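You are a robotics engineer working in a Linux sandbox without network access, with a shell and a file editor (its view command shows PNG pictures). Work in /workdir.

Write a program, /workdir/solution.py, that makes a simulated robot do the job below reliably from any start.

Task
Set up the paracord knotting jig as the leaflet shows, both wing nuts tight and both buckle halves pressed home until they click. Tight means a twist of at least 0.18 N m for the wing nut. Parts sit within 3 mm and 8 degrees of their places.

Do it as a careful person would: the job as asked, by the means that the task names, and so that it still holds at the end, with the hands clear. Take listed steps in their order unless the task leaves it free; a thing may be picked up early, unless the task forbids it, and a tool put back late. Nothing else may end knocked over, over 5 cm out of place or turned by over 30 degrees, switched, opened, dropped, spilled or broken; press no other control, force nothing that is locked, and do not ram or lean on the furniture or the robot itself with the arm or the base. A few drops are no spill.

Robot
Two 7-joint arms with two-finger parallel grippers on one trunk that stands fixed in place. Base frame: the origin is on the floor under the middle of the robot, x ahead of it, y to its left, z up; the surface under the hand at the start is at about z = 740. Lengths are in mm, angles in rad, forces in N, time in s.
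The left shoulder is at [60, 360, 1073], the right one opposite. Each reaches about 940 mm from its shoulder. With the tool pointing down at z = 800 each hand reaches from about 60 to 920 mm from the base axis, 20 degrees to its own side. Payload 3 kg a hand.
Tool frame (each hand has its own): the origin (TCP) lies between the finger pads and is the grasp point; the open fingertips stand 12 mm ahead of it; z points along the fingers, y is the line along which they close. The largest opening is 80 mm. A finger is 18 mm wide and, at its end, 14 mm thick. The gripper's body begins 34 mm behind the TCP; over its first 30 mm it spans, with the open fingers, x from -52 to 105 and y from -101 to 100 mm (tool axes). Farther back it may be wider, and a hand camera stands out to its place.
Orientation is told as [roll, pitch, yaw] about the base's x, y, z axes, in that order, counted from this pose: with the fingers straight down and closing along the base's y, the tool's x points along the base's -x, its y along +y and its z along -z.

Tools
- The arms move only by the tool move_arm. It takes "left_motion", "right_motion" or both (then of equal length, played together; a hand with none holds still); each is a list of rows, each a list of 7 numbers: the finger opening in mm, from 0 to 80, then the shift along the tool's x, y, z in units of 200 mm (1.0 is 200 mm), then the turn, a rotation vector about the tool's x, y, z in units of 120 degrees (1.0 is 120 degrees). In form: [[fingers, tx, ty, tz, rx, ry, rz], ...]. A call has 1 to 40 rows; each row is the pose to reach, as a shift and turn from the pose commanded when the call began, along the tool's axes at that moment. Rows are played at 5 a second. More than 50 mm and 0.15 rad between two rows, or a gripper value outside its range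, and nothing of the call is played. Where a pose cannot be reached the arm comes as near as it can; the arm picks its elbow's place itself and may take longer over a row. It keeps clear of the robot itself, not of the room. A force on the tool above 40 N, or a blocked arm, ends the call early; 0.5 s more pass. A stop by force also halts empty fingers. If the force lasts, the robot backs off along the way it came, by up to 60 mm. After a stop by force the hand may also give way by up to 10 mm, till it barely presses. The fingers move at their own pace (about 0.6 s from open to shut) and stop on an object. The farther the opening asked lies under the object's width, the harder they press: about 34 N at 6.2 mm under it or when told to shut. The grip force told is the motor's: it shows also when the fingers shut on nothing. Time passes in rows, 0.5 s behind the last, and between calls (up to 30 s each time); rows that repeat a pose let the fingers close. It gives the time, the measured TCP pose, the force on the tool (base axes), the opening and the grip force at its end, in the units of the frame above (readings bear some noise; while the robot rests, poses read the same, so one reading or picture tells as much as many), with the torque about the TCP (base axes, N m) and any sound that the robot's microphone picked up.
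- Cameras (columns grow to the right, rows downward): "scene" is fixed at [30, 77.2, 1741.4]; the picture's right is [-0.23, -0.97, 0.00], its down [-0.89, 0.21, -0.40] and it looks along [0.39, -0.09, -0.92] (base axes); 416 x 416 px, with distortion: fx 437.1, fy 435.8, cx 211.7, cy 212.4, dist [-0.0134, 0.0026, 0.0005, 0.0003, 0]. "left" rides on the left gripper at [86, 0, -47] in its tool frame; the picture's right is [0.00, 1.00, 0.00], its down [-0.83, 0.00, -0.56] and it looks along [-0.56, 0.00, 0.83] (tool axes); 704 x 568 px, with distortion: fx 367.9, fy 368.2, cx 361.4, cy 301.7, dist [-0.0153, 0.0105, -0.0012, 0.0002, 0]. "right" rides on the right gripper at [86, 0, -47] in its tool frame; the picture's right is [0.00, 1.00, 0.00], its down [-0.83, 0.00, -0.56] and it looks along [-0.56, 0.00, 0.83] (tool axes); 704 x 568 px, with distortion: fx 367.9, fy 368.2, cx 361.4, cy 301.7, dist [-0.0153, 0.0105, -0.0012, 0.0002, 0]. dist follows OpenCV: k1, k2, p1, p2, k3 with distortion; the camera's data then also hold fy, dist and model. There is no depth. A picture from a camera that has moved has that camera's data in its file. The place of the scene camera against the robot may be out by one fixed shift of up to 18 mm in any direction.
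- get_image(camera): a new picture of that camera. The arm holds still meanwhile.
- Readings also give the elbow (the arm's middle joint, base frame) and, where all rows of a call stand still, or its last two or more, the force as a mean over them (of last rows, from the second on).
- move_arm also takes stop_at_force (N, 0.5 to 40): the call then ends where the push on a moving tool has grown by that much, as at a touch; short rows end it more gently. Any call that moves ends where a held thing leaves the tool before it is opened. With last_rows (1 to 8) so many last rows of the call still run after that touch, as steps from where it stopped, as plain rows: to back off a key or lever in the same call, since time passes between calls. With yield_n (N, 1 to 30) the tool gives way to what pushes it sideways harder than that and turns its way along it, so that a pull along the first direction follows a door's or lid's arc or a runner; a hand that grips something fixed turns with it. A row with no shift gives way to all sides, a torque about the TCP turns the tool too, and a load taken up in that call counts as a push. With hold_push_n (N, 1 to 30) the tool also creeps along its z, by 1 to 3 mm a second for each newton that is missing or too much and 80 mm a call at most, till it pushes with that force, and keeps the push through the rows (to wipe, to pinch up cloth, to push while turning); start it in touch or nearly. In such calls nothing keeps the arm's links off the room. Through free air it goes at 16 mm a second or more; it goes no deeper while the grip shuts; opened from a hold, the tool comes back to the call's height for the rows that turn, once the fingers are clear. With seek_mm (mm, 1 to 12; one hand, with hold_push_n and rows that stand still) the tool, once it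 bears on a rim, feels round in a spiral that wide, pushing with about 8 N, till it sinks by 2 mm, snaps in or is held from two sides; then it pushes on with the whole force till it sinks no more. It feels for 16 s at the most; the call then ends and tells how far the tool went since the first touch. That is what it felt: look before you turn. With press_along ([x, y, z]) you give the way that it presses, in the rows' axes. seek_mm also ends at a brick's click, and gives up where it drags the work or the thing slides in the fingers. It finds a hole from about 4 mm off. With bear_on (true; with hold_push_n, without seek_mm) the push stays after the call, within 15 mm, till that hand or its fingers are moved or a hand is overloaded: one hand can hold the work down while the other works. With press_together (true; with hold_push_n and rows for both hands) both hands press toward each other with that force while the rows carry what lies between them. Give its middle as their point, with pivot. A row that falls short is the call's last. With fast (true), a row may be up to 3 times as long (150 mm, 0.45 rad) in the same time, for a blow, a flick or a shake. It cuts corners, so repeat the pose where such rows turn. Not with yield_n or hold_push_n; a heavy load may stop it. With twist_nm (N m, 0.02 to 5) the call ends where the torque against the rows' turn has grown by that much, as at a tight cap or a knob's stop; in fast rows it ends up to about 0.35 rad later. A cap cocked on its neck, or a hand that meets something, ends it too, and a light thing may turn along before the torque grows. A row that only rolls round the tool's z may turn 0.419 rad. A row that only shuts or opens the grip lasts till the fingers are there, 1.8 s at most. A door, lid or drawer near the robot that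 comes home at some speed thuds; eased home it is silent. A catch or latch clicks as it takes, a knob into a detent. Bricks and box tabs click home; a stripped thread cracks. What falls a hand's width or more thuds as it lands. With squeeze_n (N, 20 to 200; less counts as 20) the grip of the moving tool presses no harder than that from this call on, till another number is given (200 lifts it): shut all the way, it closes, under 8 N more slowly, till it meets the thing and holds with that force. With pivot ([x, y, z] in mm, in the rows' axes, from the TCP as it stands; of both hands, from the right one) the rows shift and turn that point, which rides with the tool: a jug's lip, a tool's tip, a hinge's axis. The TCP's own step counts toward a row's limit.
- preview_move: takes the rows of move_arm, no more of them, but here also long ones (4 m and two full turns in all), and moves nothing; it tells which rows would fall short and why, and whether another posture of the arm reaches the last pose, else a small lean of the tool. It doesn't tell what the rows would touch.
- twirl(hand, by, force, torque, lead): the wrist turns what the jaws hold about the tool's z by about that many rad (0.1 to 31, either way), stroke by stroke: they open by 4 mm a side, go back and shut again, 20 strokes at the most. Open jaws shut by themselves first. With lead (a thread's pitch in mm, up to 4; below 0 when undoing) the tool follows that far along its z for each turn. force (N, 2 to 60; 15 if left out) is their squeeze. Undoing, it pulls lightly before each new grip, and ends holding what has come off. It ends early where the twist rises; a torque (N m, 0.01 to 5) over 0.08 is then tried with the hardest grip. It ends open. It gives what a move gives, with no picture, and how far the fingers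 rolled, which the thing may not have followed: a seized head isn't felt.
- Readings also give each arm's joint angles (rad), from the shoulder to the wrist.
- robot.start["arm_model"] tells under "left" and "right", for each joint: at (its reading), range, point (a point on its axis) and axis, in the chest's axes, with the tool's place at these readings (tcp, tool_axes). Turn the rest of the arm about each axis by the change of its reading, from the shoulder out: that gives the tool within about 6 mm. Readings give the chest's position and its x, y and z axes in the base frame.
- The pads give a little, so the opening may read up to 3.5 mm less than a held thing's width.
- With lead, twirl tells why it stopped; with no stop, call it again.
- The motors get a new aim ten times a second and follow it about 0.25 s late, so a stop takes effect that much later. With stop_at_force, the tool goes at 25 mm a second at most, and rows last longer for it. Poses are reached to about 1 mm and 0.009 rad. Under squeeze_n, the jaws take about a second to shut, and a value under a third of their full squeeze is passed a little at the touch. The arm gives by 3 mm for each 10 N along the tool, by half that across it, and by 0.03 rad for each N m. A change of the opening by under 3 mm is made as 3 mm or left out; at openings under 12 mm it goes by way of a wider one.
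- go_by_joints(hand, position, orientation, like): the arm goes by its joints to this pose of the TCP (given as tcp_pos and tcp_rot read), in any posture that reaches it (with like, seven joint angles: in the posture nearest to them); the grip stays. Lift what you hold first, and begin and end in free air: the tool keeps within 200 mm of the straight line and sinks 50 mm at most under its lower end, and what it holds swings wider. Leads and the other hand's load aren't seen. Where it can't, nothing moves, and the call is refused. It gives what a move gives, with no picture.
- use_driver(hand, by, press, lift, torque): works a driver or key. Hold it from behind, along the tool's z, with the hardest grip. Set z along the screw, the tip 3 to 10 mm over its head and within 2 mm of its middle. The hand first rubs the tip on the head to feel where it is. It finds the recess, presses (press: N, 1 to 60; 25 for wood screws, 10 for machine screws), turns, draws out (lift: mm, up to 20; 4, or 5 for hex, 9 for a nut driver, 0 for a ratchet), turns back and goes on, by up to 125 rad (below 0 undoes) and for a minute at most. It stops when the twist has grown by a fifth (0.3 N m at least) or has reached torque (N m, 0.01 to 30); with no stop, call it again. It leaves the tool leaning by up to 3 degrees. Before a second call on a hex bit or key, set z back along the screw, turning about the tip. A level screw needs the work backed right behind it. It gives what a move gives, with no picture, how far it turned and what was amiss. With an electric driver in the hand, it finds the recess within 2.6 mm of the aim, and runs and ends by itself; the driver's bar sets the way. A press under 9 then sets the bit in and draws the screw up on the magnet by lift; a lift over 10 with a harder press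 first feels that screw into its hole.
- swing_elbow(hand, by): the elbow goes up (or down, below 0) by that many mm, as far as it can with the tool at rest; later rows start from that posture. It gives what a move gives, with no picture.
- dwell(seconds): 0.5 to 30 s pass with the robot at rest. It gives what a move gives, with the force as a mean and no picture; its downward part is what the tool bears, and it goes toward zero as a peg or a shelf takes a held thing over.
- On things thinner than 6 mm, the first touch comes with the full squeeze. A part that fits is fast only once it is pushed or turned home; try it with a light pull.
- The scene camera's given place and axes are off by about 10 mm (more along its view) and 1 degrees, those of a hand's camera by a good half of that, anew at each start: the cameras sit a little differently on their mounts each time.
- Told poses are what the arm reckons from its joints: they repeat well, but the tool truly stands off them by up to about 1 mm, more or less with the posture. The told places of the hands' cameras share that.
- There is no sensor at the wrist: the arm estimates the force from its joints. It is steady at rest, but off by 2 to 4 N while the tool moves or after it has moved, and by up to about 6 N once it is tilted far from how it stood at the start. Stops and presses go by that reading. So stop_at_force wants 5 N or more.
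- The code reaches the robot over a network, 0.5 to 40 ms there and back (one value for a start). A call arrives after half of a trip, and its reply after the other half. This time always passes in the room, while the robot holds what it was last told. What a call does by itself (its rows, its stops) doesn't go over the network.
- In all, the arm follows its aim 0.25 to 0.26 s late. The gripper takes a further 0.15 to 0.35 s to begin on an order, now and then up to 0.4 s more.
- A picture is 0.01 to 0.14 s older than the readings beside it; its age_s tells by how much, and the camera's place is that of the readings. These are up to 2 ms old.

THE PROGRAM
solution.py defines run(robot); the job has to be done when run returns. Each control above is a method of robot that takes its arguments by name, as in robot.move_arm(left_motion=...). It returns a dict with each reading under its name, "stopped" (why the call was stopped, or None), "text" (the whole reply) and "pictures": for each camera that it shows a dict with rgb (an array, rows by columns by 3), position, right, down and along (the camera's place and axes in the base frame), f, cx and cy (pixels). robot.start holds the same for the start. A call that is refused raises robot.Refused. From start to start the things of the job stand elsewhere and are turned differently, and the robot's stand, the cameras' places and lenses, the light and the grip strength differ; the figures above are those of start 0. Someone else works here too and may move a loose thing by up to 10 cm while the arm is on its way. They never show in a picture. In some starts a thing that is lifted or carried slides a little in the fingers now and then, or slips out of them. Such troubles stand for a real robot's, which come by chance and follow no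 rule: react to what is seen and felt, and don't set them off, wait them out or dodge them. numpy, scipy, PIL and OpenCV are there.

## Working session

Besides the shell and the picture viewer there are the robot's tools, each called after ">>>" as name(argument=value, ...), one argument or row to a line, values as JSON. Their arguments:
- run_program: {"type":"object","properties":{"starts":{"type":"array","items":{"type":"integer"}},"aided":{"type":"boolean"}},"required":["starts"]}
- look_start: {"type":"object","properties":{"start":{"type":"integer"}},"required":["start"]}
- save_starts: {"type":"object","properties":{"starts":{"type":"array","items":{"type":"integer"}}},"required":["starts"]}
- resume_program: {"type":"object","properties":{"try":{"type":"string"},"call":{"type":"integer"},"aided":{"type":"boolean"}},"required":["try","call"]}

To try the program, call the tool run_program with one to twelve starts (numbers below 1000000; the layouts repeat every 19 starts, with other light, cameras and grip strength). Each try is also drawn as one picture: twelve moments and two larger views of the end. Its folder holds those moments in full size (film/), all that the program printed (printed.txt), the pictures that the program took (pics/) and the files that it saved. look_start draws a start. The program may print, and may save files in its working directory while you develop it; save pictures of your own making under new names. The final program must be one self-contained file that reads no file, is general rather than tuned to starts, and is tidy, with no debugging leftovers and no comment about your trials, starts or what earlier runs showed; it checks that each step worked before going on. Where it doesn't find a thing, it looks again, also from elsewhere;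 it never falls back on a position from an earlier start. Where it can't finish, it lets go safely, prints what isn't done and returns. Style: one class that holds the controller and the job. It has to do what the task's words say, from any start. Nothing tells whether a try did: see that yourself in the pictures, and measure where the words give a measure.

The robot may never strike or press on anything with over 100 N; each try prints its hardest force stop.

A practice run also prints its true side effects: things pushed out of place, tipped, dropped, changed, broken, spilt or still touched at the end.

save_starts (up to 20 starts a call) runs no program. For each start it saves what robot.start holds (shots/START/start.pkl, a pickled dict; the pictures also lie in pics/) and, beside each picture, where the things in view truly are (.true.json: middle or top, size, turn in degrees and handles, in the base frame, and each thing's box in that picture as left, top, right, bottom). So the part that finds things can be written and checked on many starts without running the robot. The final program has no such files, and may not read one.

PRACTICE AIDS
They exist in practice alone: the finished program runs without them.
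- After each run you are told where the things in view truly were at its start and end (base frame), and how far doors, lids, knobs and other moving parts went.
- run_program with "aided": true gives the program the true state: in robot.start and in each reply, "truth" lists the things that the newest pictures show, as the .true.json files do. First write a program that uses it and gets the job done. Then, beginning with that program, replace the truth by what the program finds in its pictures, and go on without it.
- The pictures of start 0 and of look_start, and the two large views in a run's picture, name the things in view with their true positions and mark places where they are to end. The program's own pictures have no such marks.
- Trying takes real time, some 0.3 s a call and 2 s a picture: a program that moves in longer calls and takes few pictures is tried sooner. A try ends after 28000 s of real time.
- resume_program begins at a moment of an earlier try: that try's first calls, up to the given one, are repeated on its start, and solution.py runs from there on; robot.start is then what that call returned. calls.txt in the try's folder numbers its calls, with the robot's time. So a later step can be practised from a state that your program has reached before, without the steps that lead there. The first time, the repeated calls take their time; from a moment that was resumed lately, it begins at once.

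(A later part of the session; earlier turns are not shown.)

>>> run_program(
  starts=[76,77,78,82,85,87,91,92],
)

```text
start 76: the program ran to its end; ended at 2122 s after 1207 calls; force stops 0; side effects: none; picture: runs/047_start76/film.png
truly, at the start (base frame, mm): jig board middle [560.0, -25.0, 772.0], turned -90.0 degrees; red end block middle [354.0, 149.0, 763.0], turned 40.0 degrees; nylon collar middle [442.0, 92.0, 744.0], turned 72.0 degrees; blue end block middle [413.0, -186.0, 764.0], turned 4.0 degrees; nylon collar middle [332.0, 57.0, 744.0], turned 97.0 degrees; rod block middle [450.0, 14.0, 758.0], turned -136.0 degrees; knotting rod middle [585.0, 307.0, 792.0], turned -85.0 degrees; cord peg middle [365.0, 291.0, 760.0], turned 89.0 degrees; knotting rod middle [589.0, 259.0, 792.0], turned -85.0 degrees; cord peg middle [565.0, 360.0, 760.0], turned -7.0 degrees; knotting rod middle [535.0, 303.0, 792.0], turned -85.0 degrees; cord peg middle [449.0, 190.0, 760.0], turned -49.0 degrees; knotting rod middle [539.0, 255.0, 792.0], turned -85.0 degrees; cord peg middle [345.0, -116.0, 760.0], turned 5.0 degrees; core ball middle [352.0, -338.0, 754.0], turned -83.0 degrees; rod spacer middle [403.0, -102.0, 745.0], turned 164.0 degrees
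truly, at the end (base frame, mm): jig board middle [557.0, -32.0, 772.0], turned -90.0 degrees; red end block middle [536.0, 116.0, 783.0], turned -90.0 degrees; nylon collar middle [535.0, -104.0, 790.0], turned 27.0 degrees; blue end block middle [535.0, -77.0, 784.0], turned 90.0 degrees; nylon collar middle [536.0, 143.0, 790.0], turned 51.0 degrees; rod block middle [557.0, -182.0, 764.0], turned 90.0 degrees; knotting rod middle [542.0, -168.0, 809.0], turned -174.0 degrees; cord peg middle [595.0, 73.0, 766.0], turned 88.0 degrees; knotting rod middle [542.0, -197.0, 809.0], turned -55.0 degrees; cord peg middle [596.0, 18.0, 766.0], turned 82.0 degrees; knotting rod middle [571.0, -168.0, 809.0], turned 142.0 degrees; cord peg middle [596.0, 128.0, 766.0], turned 26.0 degrees; knotting rod middle [572.0, -197.0, 809.0], turned -41.0 degrees; cord peg middle [596.0, -37.0, 766.0], turned -10.0 degrees; core ball middle [557.0, -182.0, 795.0], turned -98.0 degrees; rod spacer middle [557.0, -182.0, 849.0], turned 180.0 degrees
Trouble: the right arm cannot reach far enough
Trouble: the right arm cannot reach far enough
Trouble: no clear way for the right hand
Trouble: no clear way for the right hand
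Trouble: no clear way for the right hand
Trouble: no clear way for the right hand
Trouble: no clear way for the right hand
Trouble: the right arm cannot reach far enough
1207 calls 2122.4 s, fitted 20

start 77: the program ran to its end; ended at 1646 s after 935 calls; force stops 0; side effects: none; picture: runs/047_start77/film.png
truly, at the start (base frame, mm): jig board middle [522.0, 135.0, 772.0], turned -91.0 degrees; red end block middle [338.0, 253.0, 763.0], turned -109.0 degrees; nylon collar middle [701.0, 462.0, 744.0], turned 14.0 degrees; blue end block middle [335.0, 53.0, 764.0], turned 113.0 degrees; nylon collar middle [557.0, -99.0, 744.0], turned 39.0 degrees; rod block middle [362.0, 154.0, 758.0], turned -167.0 degrees; knotting rod middle [532.0, 434.0, 792.0], turned -90.0 degrees; cord peg middle [288.0, 395.0, 760.0], turned -73.0 degrees; knotting rod middle [532.0, 386.0, 792.0], turned -90.0 degrees; cord peg middle [429.0, 482.0, 760.0], turned 172.0 degrees; knotting rod middle [482.0, 434.0, 792.0], turned -90.0 degrees; cord peg middle [482.0, 483.0, 760.0], turned 24.0 degrees; knotting rod middle [482.0, 386.0, 792.0], turned -90.0 degrees; cord peg middle [430.0, 205.0, 760.0], turned -177.0 degrees; core ball middle [410.0, -61.0, 754.0], turned 58.0 degrees; rod spacer middle [414.0, 38.0, 745.0], turned -103.0 degrees
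truly, at the end (base frame, mm): jig board middle [522.0, 135.0, 772.0], turned -90.0 degrees; red end block middle [501.0, 282.0, 783.0], turned -90.0 degrees; nylon collar middle [501.0, 310.0, 790.0], turned 73.0 degrees; blue end block middle [500.0, 90.0, 784.0], turned 90.0 degrees; nylon collar middle [499.0, 62.0, 790.0], turned 151.0 degrees; rod block middle [521.0, -15.0, 764.0], turned 90.0 degrees; knotting rod middle [506.0, -1.0, 809.0], turned 180.0 degrees; cord peg middle [561.0, 295.0, 766.0], turned -74.0 degrees; knotting rod middle [506.0, -30.0, 809.0], turned -60.0 degrees; cord peg middle [560.0, 240.0, 766.0], turned -98.0 degrees; cord peg middle [560.0, 185.0, 766.0], turned 113.0 degrees; knotting rod middle [535.0, -1.0, 809.0], turned 134.0 degrees; cord peg middle [560.0, 129.0, 766.0], turned -178.0 degrees; core ball middle [521.0, -15.0, 795.0], turned 118.0 degrees; rod spacer middle [520.0, -15.0, 849.0], turned -90.0 degrees; lacing fid middle [560.0, 75.0, 785.0], turned -156.0 degrees
Trouble: the right arm cannot reach far enough
Trouble: the left hand did not get there: stopped in row 3 (left hand): the held thing left the tool; the commanded pose is now th
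935 calls 1646.4 s, fitted 20

start 78: the program ran to its end; ended at 1634 s after 973 calls; force stops 0; side effects: none; picture: runs/047_start78/film.png
truly, at the start (base frame, mm): jig board middle [560.0, -25.0, 772.0], turned -90.0 degrees; red end block middle [369.0, 104.0, 763.0], turned -79.0 degrees; nylon collar middle [687.0, 268.0, 744.0], turned 94.0 degrees; blue end block middle [426.0, -219.0, 764.0], turned -123.0 degrees; nylon collar middle [455.0, -126.0, 744.0], turned -155.0 degrees; rod block middle [409.0, 5.0, 758.0], turned -95.0 degrees; knotting rod middle [560.0, 299.0, 792.0], turned -90.0 degrees; cord peg middle [351.0, 194.0, 760.0], turned -122.0 degrees; knotting rod middle [560.0, 251.0, 792.0], turned -90.0 degrees; cord peg middle [478.0, 362.0, 760.0], turned 105.0 degrees; knotting rod middle [510.0, 299.0, 792.0], turned -90.0 degrees; cord peg middle [670.0, 351.0, 760.0], turned -91.0 degrees; knotting rod middle [510.0, 251.0, 792.0], turned -90.0 degrees; cord peg middle [437.0, 93.0, 760.0], turned -46.0 degrees; core ball middle [545.0, -465.0, 754.0], turned 12.0 degrees; rod spacer middle [388.0, -82.0, 745.0], turned 91.0 degrees
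truly, at the end (base frame, mm): jig board middle [558.0, -26.0, 772.0], turned -90.0 degrees; red end block middle [537.0, 121.0, 783.0], turned -90.0 degrees; nylon collar middle [537.0, 150.0, 790.0], turned 94.0 degrees; blue end block middle [537.0, -71.0, 784.0], turned 90.0 degrees; nylon collar middle [536.0, -99.0, 790.0], turned -156.0 degrees; rod block middle [558.0, -177.0, 764.0], turned 0.0 degrees; knotting rod middle [572.0, -192.0, 809.0], turned 180.0 degrees; cord peg middle [597.0, 79.0, 766.0], turned -122.0 degrees; knotting rod middle [573.0, -162.0, 809.0], turned -60.0 degrees; cord peg middle [597.0, 134.0, 766.0], turned -165.0 degrees; knotting rod middle [544.0, -191.0, 809.0], turned 135.0 degrees; cord peg middle [597.0, -31.0, 766.0], turned -92.0 degrees; knotting rod middle [543.0, -162.0, 809.0], turned -45.0 degrees; cord peg middle [596.0, 24.0, 766.0], turned -47.0 degrees; core ball middle [558.0, -177.0, 795.0], turned 41.0 degrees; rod spacer middle [558.0, -176.0, 849.0], turned 90.0 degrees
Trouble: the right arm cannot reach far enough
Trouble: the right arm cannot reach far enough
Trouble: the right arm cannot reach far enough
973 calls 1633.8 s, fitted 20

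start 82: the program ran to its end; ended at 1617 s after 943 calls; force stops 0; side effects: none; picture: runs/047_start82/film.png
truly, at the start (base frame, mm): jig board middle [710.0, 25.0, 772.0], turned -90.0 degrees; red end block middle [521.0, 215.0, 763.0], turned 176.0 degrees; nylon collar middle [844.0, 294.0, 744.0], turned 140.0 degrees; blue end block middle [565.0, -151.0, 764.0], turned -124.0 degrees; nylon collar middle [479.0, 4.0, 744.0], turned 88.0 degrees; rod block middle [542.0, -16.0, 758.0], turned -101.0 degrees; knotting rod middle [710.0, 349.0, 792.0], turned -90.0 degrees; cord peg middle [579.0, 50.0, 760.0], turned -61.0 degrees; knotting rod middle [710.0, 301.0, 792.0], turned -90.0 degrees; cord peg middle [535.0, 421.0, 760.0], turned -18.0 degrees; knotting rod middle [660.0, 349.0, 792.0], turned -90.0 degrees; cord peg middle [487.0, 126.0, 760.0], turned -140.0 degrees; knotting rod middle [660.0, 301.0, 792.0], turned -90.0 degrees; cord peg middle [579.0, 415.0, 760.0], turned -171.0 degrees; core ball middle [498.0, -235.0, 754.0], turned -138.0 degrees; rod spacer middle [591.0, 120.0, 745.0], turned -45.0 degrees
truly, at the end (base frame, mm): jig board middle [709.0, 24.0, 772.0], turned -90.0 degrees; red end block middle [687.0, 171.0, 783.0], turned -90.0 degrees; nylon collar middle [688.0, -49.0, 790.0], turned -148.0 degrees; blue end block middle [688.0, -21.0, 784.0], turned 90.0 degrees; nylon collar middle [687.0, 199.0, 790.0], turned 74.0 degrees; rod block middle [710.0, -126.0, 764.0], turned -90.0 degrees; knotting rod middle [725.0, -141.0, 809.0], turned -75.0 degrees; cord peg middle [748.0, 20.0, 766.0], turned -60.0 degrees; knotting rod middle [696.0, -112.0, 809.0], turned -104.0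 degrees; cord peg middle [747.0, 129.0, 766.0], turned -17.0 degrees; knotting rod middle [725.0, -112.0, 809.0], turned -75.0 degrees; cord peg middle [748.0, 74.0, 766.0], turned -140.0 degrees; knotting rod middle [697.0, -141.0, 809.0], turned -56.0 degrees; cord peg middle [747.0, 184.0, 766.0], turned -96.0 degrees; core ball middle [710.0, -126.0, 795.0], turned -62.0 degrees; rod spacer middle [710.0, -126.0, 849.0], turned -90.0 degrees
Trouble: the right hand did not get there: stopped in row 12 (right hand): the held thing left the tool; the commanded pose is now
Trouble: the right hand did not get there: stopped in row 3 (right hand): the held thing left the tool; the commanded pose is now 
Trouble: the left hand did not get there: stopped in row 13 (left hand): the held thing left the tool; the commanded pose is now t
943 calls 1617.3 s, fitted 20

start 85: the program ran to its end; ended at 2249 s after 1306 calls; force stops 0; side effects: none; picture: runs/047_start85/film.png
truly, at the start (base frame, mm): jig board middle [510.0, 25.0, 772.0], turned -90.0 degrees; red end block middle [400.0, 194.0, 763.0], turned 81.0 degrees; nylon collar middle [314.0, 257.0, 744.0], turned -122.0 degrees; blue end block middle [305.0, -121.0, 764.0], turned -108.0 degrees; nylon collar middle [607.0, -265.0, 744.0], turned -83.0 degrees; rod block middle [356.0, 86.0, 758.0], turned -79.0 degrees; knotting rod middle [542.0, 351.0, 792.0], turned -86.0 degrees; cord peg middle [311.0, 329.0, 760.0], turned 54.0 degrees; knotting rod middle [545.0, 303.0, 792.0], turned -86.0 degrees; cord peg middle [288.0, 191.0, 760.0], turned -101.0 degrees; knotting rod middle [492.0, 347.0, 792.0], turned -86.0 degrees; cord peg middle [603.0, 324.0, 747.0], turned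 -82.0 degrees; knotting rod middle [495.0, 299.0, 792.0], turned -86.0 degrees; cord peg middle [575.0, 418.0, 760.0], turned 86.0 degrees; core ball middle [272.0, -292.0, 754.0], turned -116.0 degrees; rod spacer middle [313.0, 6.0, 745.0], turned 21.0 degrees
truly, at the end (base frame, mm): jig board middle [508.0, 25.0, 772.0], turned -90.0 degrees; red end block middle [486.0, 172.0, 783.0], turned -90.0 degrees; nylon collar middle [486.0, -48.0, 790.0], turned -167.0 degrees; blue end block middle [486.0, -20.0, 784.0], turned 90.0 degrees; nylon collar middle [487.0, 201.0, 790.0], turned -82.0 degrees; rod block middle [507.0, -125.0, 764.0], turned 0.0 degrees; knotting rod middle [492.0, -111.0, 809.0], turned -177.0 degrees; cord peg middle [546.0, 75.0, 766.0], turned 53.0 degrees; knotting rod middle [492.0, -140.0, 809.0], turned -56.0 degrees; cord peg middle [546.0, 130.0, 766.0], turned -72.0 degrees; knotting rod middle [521.0, -111.0, 809.0], turned 138.0 degrees; cord peg middle [546.0, 185.0, 766.0], turned -146.0 degrees; knotting rod middle [521.0, -140.0, 809.0], turned -57.0 degrees; cord peg middle [546.0, 20.0, 766.0], turned 161.0 degrees; core ball middle [507.0, -125.0, 795.0], turned -116.0 degrees; rod spacer middle [507.0, -125.0, 849.0], turned 0.0 degrees
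Trouble: the left hand did not get there: stopped in row 3 (left hand): the held thing left the tool; the commanded pose is now th
Trouble: the right arm cannot reach far enough
Trouble: the left arm cannot reach far enough
Trouble: the left hand did not get there: stopped in row 2 (left hand): the held thing left the tool; the commanded pose is now th
Trouble: the right hand did not get there: stopped in row 9 (right hand): the held thing left the tool; the commanded pose is now 
Trouble: the right hand did not get there: stopped in row 5 (right hand): the force on the tool changed by as much as was asked; t
Trouble: the right hand missed the peg
1306 calls 2249.4 s, fitted 20

start 87: the program ran to its end; ended at 1652 s after 948 calls; force stops 0; side effects: none; picture: runs/047_start87/film.png
truly, at the start (base frame, mm): jig board middle [560.0, -25.0, 772.0], turned -90.0 degrees; red end block middle [385.0, 133.0, 763.0], turned -102.0 degrees; nylon collar middle [457.0, 52.0, 744.0], turned -113.0 degrees; blue end block middle [379.0, -162.0, 764.0], turned 70.0 degrees; nylon collar middle [669.0, -297.0, 744.0], turned 51.0 degrees; rod block middle [430.0, -47.0, 758.0], turned 169.0 degrees; knotting rod middle [567.0, 310.0, 792.0], turned -94.0 degrees; cord peg middle [318.0, 198.0, 760.0], turned -130.0 degrees; knotting rod middle [564.0, 262.0, 792.0], turned -94.0 degrees; cord peg middle [714.0, 351.0, 760.0], turned -173.0 degrees; knotting rod middle [518.0, 314.0, 792.0], turned -94.0 degrees; cord peg middle [352.0, 216.0, 760.0], turned 0.0 degrees; knotting rod middle [514.0, 266.0, 792.0], turned -94.0 degrees; cord peg middle [639.0, 347.0, 760.0], turned -15.0 degrees; core ball middle [509.0, -262.0, 754.0], turned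 5.0 degrees; rod spacer middle [345.0, 18.0, 745.0], turned -86.0 degrees
truly, at the end (base frame, mm): jig board middle [560.0, -25.0, 772.0], turned -89.0 degrees; red end block middle [537.0, 122.0, 783.0], turned -90.0 degrees; nylon collar middle [536.0, 149.0, 790.0], turned -157.0 degrees; blue end block middle [539.0, -70.0, 784.0], turned 91.0 degrees; nylon collar middle [539.0, -99.0, 790.0], turned 22.0 degrees; rod block middle [563.0, -176.0, 764.0], turned 91.0 degrees; knotting rod middle [548.0, -162.0, 809.0], turned 174.0 degrees; cord peg middle [596.0, 135.0, 766.0], turned -125.0 degrees; knotting rod middle [548.0, -191.0, 809.0], turned -65.0 degrees; cord peg middle [598.0, -30.0, 766.0], turned -172.0 degrees; knotting rod middle [577.0, -161.0, 809.0], turned 131.0 degrees; cord peg middle [597.0, 80.0, 766.0], turned 1.0 degrees; knotting rod middle [577.0, -190.0, 809.0], turned -49.0 degrees; cord peg middle [598.0, 25.0, 766.0], turned -13.0 degrees; core ball middle [563.0, -176.0, 795.0], turned -14.0 degrees; rod spacer middle [563.0, -176.0, 849.0], turned -179.0 degrees
Trouble: the right hand missed the wing nut
Trouble: the fingers met something on the way to the purple buckle
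948 calls 1651.8 s, fitted 20

start 91: the program ran to its end; ended at 1603 s after 934 calls; force stops 1, the hardest at 40 N; side effects: none; picture: runs/047_start91/film.png
truly, at the start (base frame, mm): jig board middle [496.0, 89.0, 772.0], turned 93.0 degrees; red end block middle [313.0, 169.0, 763.0], turned 64.0 degrees; nylon collar middle [574.0, 509.0, 744.0], turned -80.0 degrees; blue end block middle [338.0, -9.0, 764.0], turned -84.0 degrees; nylon collar middle [339.0, 90.0, 744.0], turned -146.0 degrees; rod block middle [376.0, 266.0, 758.0], turned -101.0 degrees; knotting rod middle [540.0, 449.0, 792.0], turned -90.0 degrees; cord peg middle [335.0, 425.0, 760.0], turned 106.0 degrees; knotting rod middle [540.0, 401.0, 792.0], turned -90.0 degrees; cord peg middle [296.0, 485.0, 760.0], turned 131.0 degrees; knotting rod middle [490.0, 448.0, 792.0], turned -90.0 degrees; cord peg middle [724.0, 413.0, 760.0], turned 81.0 degrees; knotting rod middle [490.0, 400.0, 792.0], turned -90.0 degrees; cord peg middle [374.0, 329.0, 760.0], turned 161.0 degrees; core ball middle [442.0, -218.0, 774.0], turned 17.0 degrees; rod spacer middle [304.0, 347.0, 745.0], turned 157.0 degrees
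truly, at the end (base frame, mm): jig board middle [494.0, 94.0, 772.0], turned 94.0 degrees; red end block middle [527.0, -50.0, 783.0], turned 95.0 degrees; nylon collar middle [510.0, 169.0, 790.0], turned 29.0 degrees; blue end block middle [512.0, 141.0, 784.0], turned -85.0 degrees; nylon collar middle [530.0, -78.0, 790.0], turned -157.0 degrees; rod block middle [482.0, 243.0, 764.0], turned -86.0 degrees; knotting rod middle [466.0, 257.0, 809.0], turned -176.0 degrees; cord peg middle [459.0, 41.0, 766.0], turned 19.0 degrees; knotting rod middle [468.0, 227.0, 809.0], turned -55.0 degrees; cord peg middle [464.0, -13.0, 766.0], turned -74.0 degrees; knotting rod middle [497.0, 230.0, 809.0], turned -40.0 degrees; cord peg middle [468.0, -68.0, 766.0], turned 29.0 degrees; knotting rod middle [495.0, 258.0, 809.0], turned -40.0 degrees; cord peg middle [455.0, 96.0, 766.0], turned 166.0 degrees; core ball middle [482.0, 243.0, 795.0], turned -24.0 degrees; rod spacer middle [482.0, 243.0, 849.0], turned -175.0 degrees
Trouble: the left hand did not get there: stopped in row 13 (left hand): the held thing left the tool; the commanded pose is now t
Trouble: the right hand did not get there: stopped in row 3 (right hand): the held thing left the tool; the commanded pose is now 
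934 calls 1603.3 s, fitted 20

start 92: the program ran to its end; ended at 991 s after 510 calls; force stops 0; side effects: none; picture: runs/047_start92/film.png
truly, at the start (base frame, mm): jig board middle [710.0, 25.0, 772.0], turned -90.0 degrees; red end block middle [511.0, 131.0, 763.0], turned 119.0 degrees; nylon collar middle [595.0, -63.0, 744.0], turned -174.0 degrees; blue end block middle [519.0, -91.0, 764.0], turned 104.0 degrees; nylon collar middle [485.0, -223.0, 744.0], turned -72.0 degrees; rod block middle [597.0, 186.0, 758.0], turned -83.0 degrees; knotting rod middle [704.0, 323.0, 792.0], turned -91.0 degrees; cord peg middle [522.0, 30.0, 760.0], turned -81.0 degrees; knotting rod middle [703.0, 275.0, 792.0], turned -91.0 degrees; cord peg middle [824.0, 280.0, 760.0], turned -93.0 degrees; knotting rod middle [654.0, 324.0, 792.0], turned -91.0 degrees; cord peg middle [665.0, 385.0, 760.0], turned 55.0 degrees; knotting rod middle [653.0, 276.0, 792.0], turned -91.0 degrees; cord peg middle [510.0, 383.0, 760.0], turned -59.0 degrees; core ball middle [615.0, -249.0, 774.0], turned 96.0 degrees; rod spacer middle [578.0, 22.0, 745.0], turned -103.0 degrees
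truly, at the end (base frame, mm): jig board middle [710.0, 25.0, 772.0], turned -90.0 degrees; red end block middle [688.0, 172.0, 783.0], turned -90.0 degrees; nylon collar middle [595.0, -63.0, 744.0], turned -174.0 degrees; blue end block middle [688.0, -19.0, 784.0], turned 90.0 degrees; nylon collar middle [688.0, 201.0, 790.0], turned -56.0 degrees; rod block middle [597.0, 186.0, 758.0], turned -83.0 degrees; knotting rod middle [704.0, 323.0, 792.0], turned -91.0 degrees; cord peg middle [522.0, 30.0, 760.0], turned -81.0 degrees; knotting rod middle [703.0, 275.0, 792.0], turned -91.0 degrees; cord peg middle [824.0, 280.0, 760.0], turned -93.0 degrees; knotting rod middle [654.0, 324.0, 792.0], turned -91.0 degrees; cord peg middle [665.0, 385.0, 760.0], turned 55.0 degrees; knotting rod middle [653.0, 276.0, 792.0], turned -91.0 degrees; cord peg middle [510.0, 383.0, 760.0], turned -59.0 degrees; core ball middle [615.0, -249.0, 774.0], turned 96.0 degrees; rod spacer middle [578.0, 22.0, 745.0], turned -103.0 degrees
Trouble: the collar was not found
Trouble: the collar was not found
Trouble: the collar was not found
Trouble: the collar was not found
Trouble: the collar was not found
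Trouble: no collar could be taken
Trouble: the collar was not found
Trouble: the collar was not found
Not done: collar
510 calls 990.6 s, fitted 3
```

```bash
cd /workdir; cat /tmp/p1.txt | cut -c1-200 | tail -22; grep -h -B3 "cannot reach far" runs/047_start7[678]/log.txt runs/047_start85/log.txt | grep -v "shows\|stock\|place " | cut -c1-250
```

```text
0 red:r blu:r col:l col:r win:l+18>l win:l+18>>r+50>r ora:r+20 pur:r-18(10)>>r rod:r+35(9) bal:r-18 rod:l rod:l rod:l rod:l spa:r peg:r peg:l peg:l-18 peg:l fid:r 89
1 red:l blu:l col:l col:l win:r+35>l win:l+18>>r+50>l ora:r>>r+30 pur:r>>l rod:r bal:r rod:l rod:l rod:l rod:l spa:l peg:l peg:l peg:l-18 peg:l-35 fid:l 209
2 red:r blu:r>>r col:l col:r win:r+50>l win:l+35>r ora:r+35>>l+30 pur:r>>r rod:r bal:r rod:l rod:l rod:l rod:l spa:r peg:l peg:l peg:l-18 peg:l fid:r 139
3 red:l>>r blu:r col:l col:l win:r+35>l win:l+18>>r+18>r ora:r>>r+30 pur:r rod:r bal:r rod:r rod:r rod:r rod:r+18 spa:r peg:r peg:l peg:l-18 peg:l fid:r 118
4 red:l-18 blu:r col:l col:r win:r+18(8)>l win:l>>l-78>r ora:r+30 pur:r rod:r bal:r rod:l rod:l rod:l rod:l spa:r peg:l peg:l peg:l-18 peg:l fid:r 162
5 red:r>>r blu:l col:l col:r win:l+35>r win:l-18>>l+50>l ora:r+30 pur:l rod:r+18 bal:r rod:l rod:l rod:l rod:l spa:r peg:l peg:l peg:l-35 peg:l+18(9) fid:r 149
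6 red:l blu:l col:l col:l+18 win:l+18>l win:r+50>r ora:r+20 pur:r rod:r bal:r rod:l+18 rod:l+35 rod:l rod:l+18 spa:r peg:l peg:l peg:l-18 peg:l fid:r 96
7 red:r blu:l col:r col:r win:r+35>r win:l-60>l ora:l+18>>l+30 pur:l rod:r bal:r rod:l rod:l rod:l rod:l spa:r peg:l peg:l peg:l-35 peg:l fid:r 100
8 red:l-18 blu:l col:l col:l win:l+18>l win:l>>l+50>l ora:r>>r+30 pur:r rod:r bal:r-35(13) rod:l rod:l rod:l rod:l spa:r peg:l peg:l peg:l-18 peg:l fid:r 111
9 red:l blu:l>>l col:r col:r win:l+50>l win:r-44(10)>l ora:r-18>>r+30 pur:l rod:l bal:l rod:l rod:l rod:l rod:l spa:r peg:l peg:r peg:l-35 peg:ln(11) fid:r 145
10 red:l blu:r>>l col:l col:r win:r+35>l win:ln+50(9)>l ora:r>>r+30 pur:r rod:r bal:r rod:l rod:l rod:l rod:l spa:r peg:l peg:l peg:l-18 peg:l fid:r 118
11 red:r blu:r col:l col:r win:l+50>l win:l-18>>r+50>r ora:r-35>>r+30 pur:r rod:r bal:r rod:l rod:l rod:l rod:l spa:r peg:l peg:l peg:l-18 peg:l fid:r 90
12 red:l>>l blu:r col:r col:l win:r+35>l win:l+35>>r+35>r ora:r+30 pur:r rod:r bal:r rod:r rod:r+18 rod:l rod:r+18 spa:r peg:r peg:l peg:l-18 peg:l fid:r 102
13 red:r blu:l>>r col:l col:r win:r>>r+35>l win:r-52>>l+35>l ora:r+30 pur:r rod:l bal:l rod:l rod:l rod:l rod:l spa:r peg:l peg:r peg:r-18 peg:l+18(8) fid:r 165
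14 red:l blu:l col:r col:l win:l+35>r win:l>>r+35>l ora:l+30 pur:r>>r rod:l bal:l rod:l rod:l rod:l rod:l spa:l peg:l peg:l peg:l+18 peg:l+35 fid:r 73
15 red:l blu:l col:r col:l win:r+50>l win:rn-44(15)>l ora:l+30 pur:r rod:l bal:l rod:l rod:l rod:l rod:l spa:r+18>>l peg:l peg:l-18 peg:l-18 peg:l(15)>>r fid:r 80
16 red:l blu:r col:l col:r win:r+50>l win:r>>l+35>r ora:r-70(9)>>r+30 pur:l rod:r bal:r rod:l+18 rod:l+35 rod:l rod:l+18 spa:r peg:l peg:l peg:l-18 peg:l fid:r 66
17 red:r blu:l col:l col:r win:r>>r+35>l win:r(14)>>r+35>r ora:r-18>>r+30 pur:r rod:r bal:r rod:l rod:l rod:l rod:l spa:r peg:l peg:l peg:l-18 peg:l-35 fid:r 68
18 red:r blu:l col:l col:l win:l+50>r win:r+50>l ora:r>>r+20 pur:r>>l rod:r bal:r rod:l rod:l rod:l rod:l spa:r peg:r peg:l peg:l-35 peg:l fid:r 67
  60   63.9 plan red block [355. 149. 740.] right cost 2.05 lean 0.00 yaw 3.84
   [61 preview_move] right hand would fall short: row 24, 25, 26, 27, 28, 29 (row 24: joint 7 at its end (1 is at the shoulder); short by 3.0 mm and 1.03 rad; another posture of the arm reaches the last pose)
   [64 preview_move] right hand would fall short: row 24, 25, 26, 27, 28, 29 (row 24: joint 7 at its end (1 is at the shoulder); short by 3.0 mm and 1.117 rad; another posture of the arm reaches the last pose)
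Trouble: the right arm cannot reach far enough
--
 315  564.9 plan wing nut [467. -69. 748.] right cost 16.78 lean 0.00 yaw -0.26
   [329 preview_move] right hand would fall short: row 25, 26, 27, 28, 29, 30 (row 25: joint 7 at its end (1 is at the shoulder); short by 1.0 mm and 1.449 rad; another posture of the arm reaches the last pose)
   [332 preview_move] right hand would fall short: row 24, 25 (row 24: joint 7 at its end (1 is at the shoulder); short by 5.0 mm and 1.187 rad; another posture of the arm reaches the last pose)
Trouble: the right arm cannot reach far enough
--
1093 1945.9 plan fid [ 644. -345.  745.] right cost 2.00 lean 0.00 yaw -0.00
   [1107 preview_move] right hand would fall short: row 26, 27, 28, 29, 30, 31 (row 26: joint 7 at its end (1 is at the shoulder); short by 1.0 mm and 0.611 rad; another posture of the arm reaches the last pose)
   [1110 preview_move] right hand would fall short: row 25, 26, 27, 28, 29, 30, 31, 32, 33, 34, 35 (row 25: joint 2, 7 at its end (1 is at the shoulder); short by 2.0 mm and 0.541 rad; another posture of the arm reaches the last pose)
Trouble: the right arm cannot reach far enough
--
 160  247.1 plan wing nut [340. -48. 747.] right cost 6.77 lean 0.35 yaw 3.99
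   [164 preview_move] right hand would fall short: row 24, 25, 26, 27, 28, 29, 30 (row 24: the arm would meet the robot's body; short by 2.0 mm and 0.855 rad; another posture of the arm reaches the last pose)
   [167 preview_move] right hand would fall short: row 24, 25, 26, 27, 28, 29, 30 (row 24: the arm would meet the robot's body; short by 2.0 mm and 0.855 rad; another posture of the arm reaches the last pose)
Trouble: the right arm cannot reach far enough
--
 176  262.1 plan wing nut [ 314. -196.  748.] right cost 4.23 lean 0.50 yaw 3.16
   [177 preview_move] right hand would fall short: row 24 (row 24: joint 2, 7 at its end (1 is at the shoulder); short by 1.0 mm and 0.541 rad; another posture of the arm reaches the last pose)
   [180 preview_move] right hand would fall short: row 24 (row 24: joint 2, 7 at its end (1 is at the shoulder); short by 2.0 mm and 0.541 rad; another posture of the arm reaches the last pose)
Trouble: the right arm cannot reach far enough
--
 501  918.7 plan purple buckle [ 613. -360.  746.] right cost 2.27 lean 0.00 yaw 3.30
   [505 preview_move] right hand would fall short: row 24, 25 (row 24: joint 7 at its end (1 is at the shoulder); short by 2.0 mm and 0.262 rad; another posture of the arm reaches the last pose)
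   [508 preview_move] right hand would fall short: row 24, 25 (row 24: joint 7 at its end (1 is at the shoulder); short by 1.0 mm and 0.262 rad; another posture of the arm reaches the last pose)
Trouble: the right arm cannot reach far enough
--
 858 1462.9 plan fid [ 551. -344.  745.] right cost 2.17 lean 0.00 yaw -0.00
   [872 preview_move] right hand would fall short: row 29, 30, 31, 32, 33, 34, 35, 36 (row 29: joint 7 at its end (1 is at the shoulder); short by 1.0 mm and 0.611 rad; another posture of the arm reaches the last pose)
   [875 preview_move] right hand would fall short: row 25, 26, 27, 28, 29, 30, 31, 32, 33, 34, 35 (row 25: joint 2, 7 at its end (1 is at the shoulder); short by 2.0 mm and 0.541 rad; another posture of the arm reaches the last pose)
Trouble: the right arm cannot reach far enough
--
 112  150.0 plan red block [400. 194. 740.] right cost 7.16 lean 0.00 yaw 4.54
   [113 preview_move] right hand would fall short: row 24, 25, 26, 27, 28, 29, 30, 31, 32, 33 (row 24: joint 7 at its end (1 is at the shoulder); short by 2.0 mm and 1.1 rad; another posture of the arm reaches the last pose)
   [116 preview_move] right hand would fall short: row 24, 25, 26, 27, 28, 29, 30, 31, 32, 33 (row 24: joint 7 at its end (1 is at the shoulder); short by 3.0 mm and 0.942 rad; another posture of the arm reaches the last pose)
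Trouble: the right arm cannot reach far enough
--
 282  445.8 plan wing nut [277. 408. 748.] left cost 6.91 lean 0.50 yaw -3.16
   [286 preview_move] left hand would fall short: row 24 (row 24: joint 4 at its end (1 is at the shoulder); short by 6.0 mm and 3.508 rad; another posture of the arm reaches the last pose)
   [289 preview_move] left hand would fall short: row 24 (row 24: joint 4 at its end (1 is at the shoulder); short by 6.0 mm and 3.508 rad; another posture of the arm reaches the last pose)
Trouble: the left arm cannot reach far enough
```

```bash
cd /workdir && grep -v "shows\|place " runs/047_start92/log.txt | cut -c1-220 | head -70
```

```text
   6    6.7 found 0.73 0.46 [797.88  21.65 740.  ]
  60   62.7 stock [710.  25.] 2 red80 blu68 rod77 spa73 bal69 col69 col66 ora76 pur64 peg64 peg62 peg58 peg54 fid85 rod64 rod57 rod54 rod50 win71 win63 MISSING []
  60   62.7 == 0 red block
  60   62.7 plan red block [511. 131. 740.] left cost 2.85 lean 0.00 yaw -1.07
  76  115.8 load 0.68 [ 0.07  0.02 -0.36] [-0.2  0.1 -0.1] -0.3
  78  121.2 mouth False 39.12
  79  124.9 lower -0.58 [-0.11  0.    0.58]
  83  128.5 == 1 blue block
  83  128.5 plan blue block [519. -91. 740.] right cost 1.23 lean 0.00 yaw 1.81
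  99  150.8 load 0.81 [-0.15  0.01 -1.03] [ 0.   0.2 -0. ] 0.2
 101  155.4 mouth False 39.76
 102  158.7 lower 0.06 [-0.55  0.34 -0.06]
 106  162.3 == 2 collar
 106  162.3 plan collar [595. -63. 740.] left cost 3.34 lean 0.00 yaw -0.00
 113  177.2 confirm 0.24 [ 0.59 -0.44] True
 113  177.2 plan collar [ 485. -223.  740.] left cost 4.62 lean 0.00 yaw -1.31
 126  203.4 load 0.72 [-0.52 -0.    0.17] [-0.   0.1  0. ] 0.5
 128  208.0 mouth False 13.01
 129  209.8 lower 0.41 [ 0.02  0.04 -0.41]
 133  212.9 == 3 collar
Trouble: the collar was not found
 174  257.8 stock [710.  25.] 2 rod77 spa78 bal72 col75 ora72 pur62 peg65 peg63 peg59 peg58 fid84 rod57 rod57 rod56 rod56 win64 win53 MISSING []
 174  257.8 == 3 collar
 174  257.8 plan collar [595. -63. 740.] right cost 2.87 lean 0.00 yaw -0.00
 178  290.5 confirm 0.27 [ 0.19 -0.21] True
 178  290.5 plan collar [720. -30. 782.] right cost 5.09 lean 0.18 yaw 0.51
 182  302.7 confirm 0.16 [-3.25 -1.16] True
Trouble: the collar was not found
 223  356.8 stock [710.  25.] 2 rod79 spa74 bal76 col74 ora76 pur66 peg68 peg58 peg53 peg51 fid82 rod63 rod55 rod54 rod53 win65 win47 MISSING []
 223  356.8 == 3 collar
 223  356.8 plan collar [595. -63. 740.] right cost 2.87 lean 0.00 yaw -0.00
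 227  389.2 confirm 0.28 [ 0.42 -0.06] True
 227  389.2 plan collar [720. -30. 781.] right cost 5.06 lean 0.18 yaw -0.00
 231  401.1 confirm 0.16 [-2.9  -2.13] True
Trouble: the collar was not found
 272  452.4 stock [710.  25.] 2 rod80 spa79 bal73 col74 ora76 pur63 peg64 peg59 peg57 fid86 rod60 rod58 rod55 rod54 win63 win48 peg58 MISSING []
 272  452.4 == 3 collar
 272  452.4 plan collar [595. -63. 740.] right cost 2.87 lean 0.00 yaw -0.00
 276  485.1 confirm 0.28 [ 0.31 -0.27] True
 276  485.1 plan collar [745. -84. 768.] right cost 4.82 lean 0.18 yaw -0.00
 280  496.8 confirm 0.04 [0.11 4.78] True
Trouble: the collar was not found
 321  549.5 stock [710.  25.] 2 rod80 spa73 bal76 col73 ora73 pur61 peg67 peg56 peg55 peg55 fid84 rod55 rod54 rod53 rod52 win67 win53 MISSING []
 321  549.5 == 3 collar
 321  549.5 plan collar [595. -64. 740.] right cost 2.87 lean 0.00 yaw -0.00
 325  582.0 confirm 0.27 [0.11 0.16] True
Trouble: the collar was not found
 366  634.6 stock [710.  25.] 2 rod78 spa75 bal72 col75 ora71 pur61 peg66 peg65 peg58 peg55 fid85 rod57 rod56 rod56 rod55 win65 win52 MISSING []
 366  634.6 == 3 collar
 366  634.6 plan collar [595. -63. 740.] right cost 2.87 lean 0.00 yaw -0.00
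 370  667.3 confirm 0.27 [ 0.21 -0.28] True
 370  667.3 plan collar [695. -33. 791.] right cost 4.88 lean 0.00 yaw 0.52
 374  678.2 confirm 0.05 [-3.91 -1.18] True
 374  678.2 plan collar [595. -63. 740.] right cost 2.87 lean 0.00 yaw -0.00
 378  689.9 confirm 0.28 [-0.12 -0.13] True
 378  689.9 plan collar [698. -33. 790.] right cost 4.78 lean 0.00 yaw 0.52
 382  702.1 confirm 0.06 [-4.48  0.4 ] True
 382  702.1 plan collar [595. -64. 740.] right cost 2.87 lean 0.00 yaw -0.00
 386  713.4 confirm 0.27 [-0.05 -0.11] True
 386  713.4 plan collar [705. -32. 787.] right cost 4.88 lean 0.18 yaw 1.02
 390  727.5 confirm 0.03 [-3.91  3.82] True
 390  727.5 plan collar [596. -64. 740.] right cost 2.87 lean 0.00 yaw -0.00
 394  740.9 confirm 0.28 [-0.66  0.09] True
 394  740.9 plan collar [703. -32. 788.] right cost 4.96 lean 0.18 yaw 1.02
 398  753.4 confirm 0.04 [-2.44  2.89] True
Trouble: no collar could be taken
 439  805.8 stock [710.  25.] 2 rod78 spa72 bal76 col73 ora78 pur61 peg66 peg57 peg57 peg52 fid81 rod57 rod54 rod53 rod52 win67 win49 MISSING []
 439  805.8 == 3 collar
 439  805.8 plan collar [595. -63. 740.] right cost 2.87 lean 0.00 yaw -0.00
 443  838.3 confirm 0.27 [ 0.42 -0.13] True
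```

```bash
cd /workdir && ls && wc -l src/*.py
```

```text
dev
pics
runs
shots
solution.py
src
start0
    76 src/a_geom.py
    67 src/b_shape.py
   184 src/c_view.py
   115 src/d_parts.py
    69 src/e_hand.py
    40 src/f_colour.py
   243 src/g_find.py
   106 src/h_space.py
   153 src/i_steps.py
   872 src/j_job.py
  1925 total
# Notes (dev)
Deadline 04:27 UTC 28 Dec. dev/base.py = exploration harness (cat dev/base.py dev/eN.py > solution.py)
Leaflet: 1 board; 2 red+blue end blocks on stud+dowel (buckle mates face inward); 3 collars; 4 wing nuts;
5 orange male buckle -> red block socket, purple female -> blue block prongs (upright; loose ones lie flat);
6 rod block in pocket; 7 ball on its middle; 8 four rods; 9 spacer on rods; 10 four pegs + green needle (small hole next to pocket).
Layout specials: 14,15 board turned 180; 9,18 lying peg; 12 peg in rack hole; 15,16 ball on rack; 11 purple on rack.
Board identical in all layouts (checked to 0.1mm). calibrate() in src/e_hand.py works on all 38 hands with 3 views (yaw 0, .8 + pitch .55; fingers OPEN); dev/cal19.pkl; loaded(i) gives calibrated views.
```

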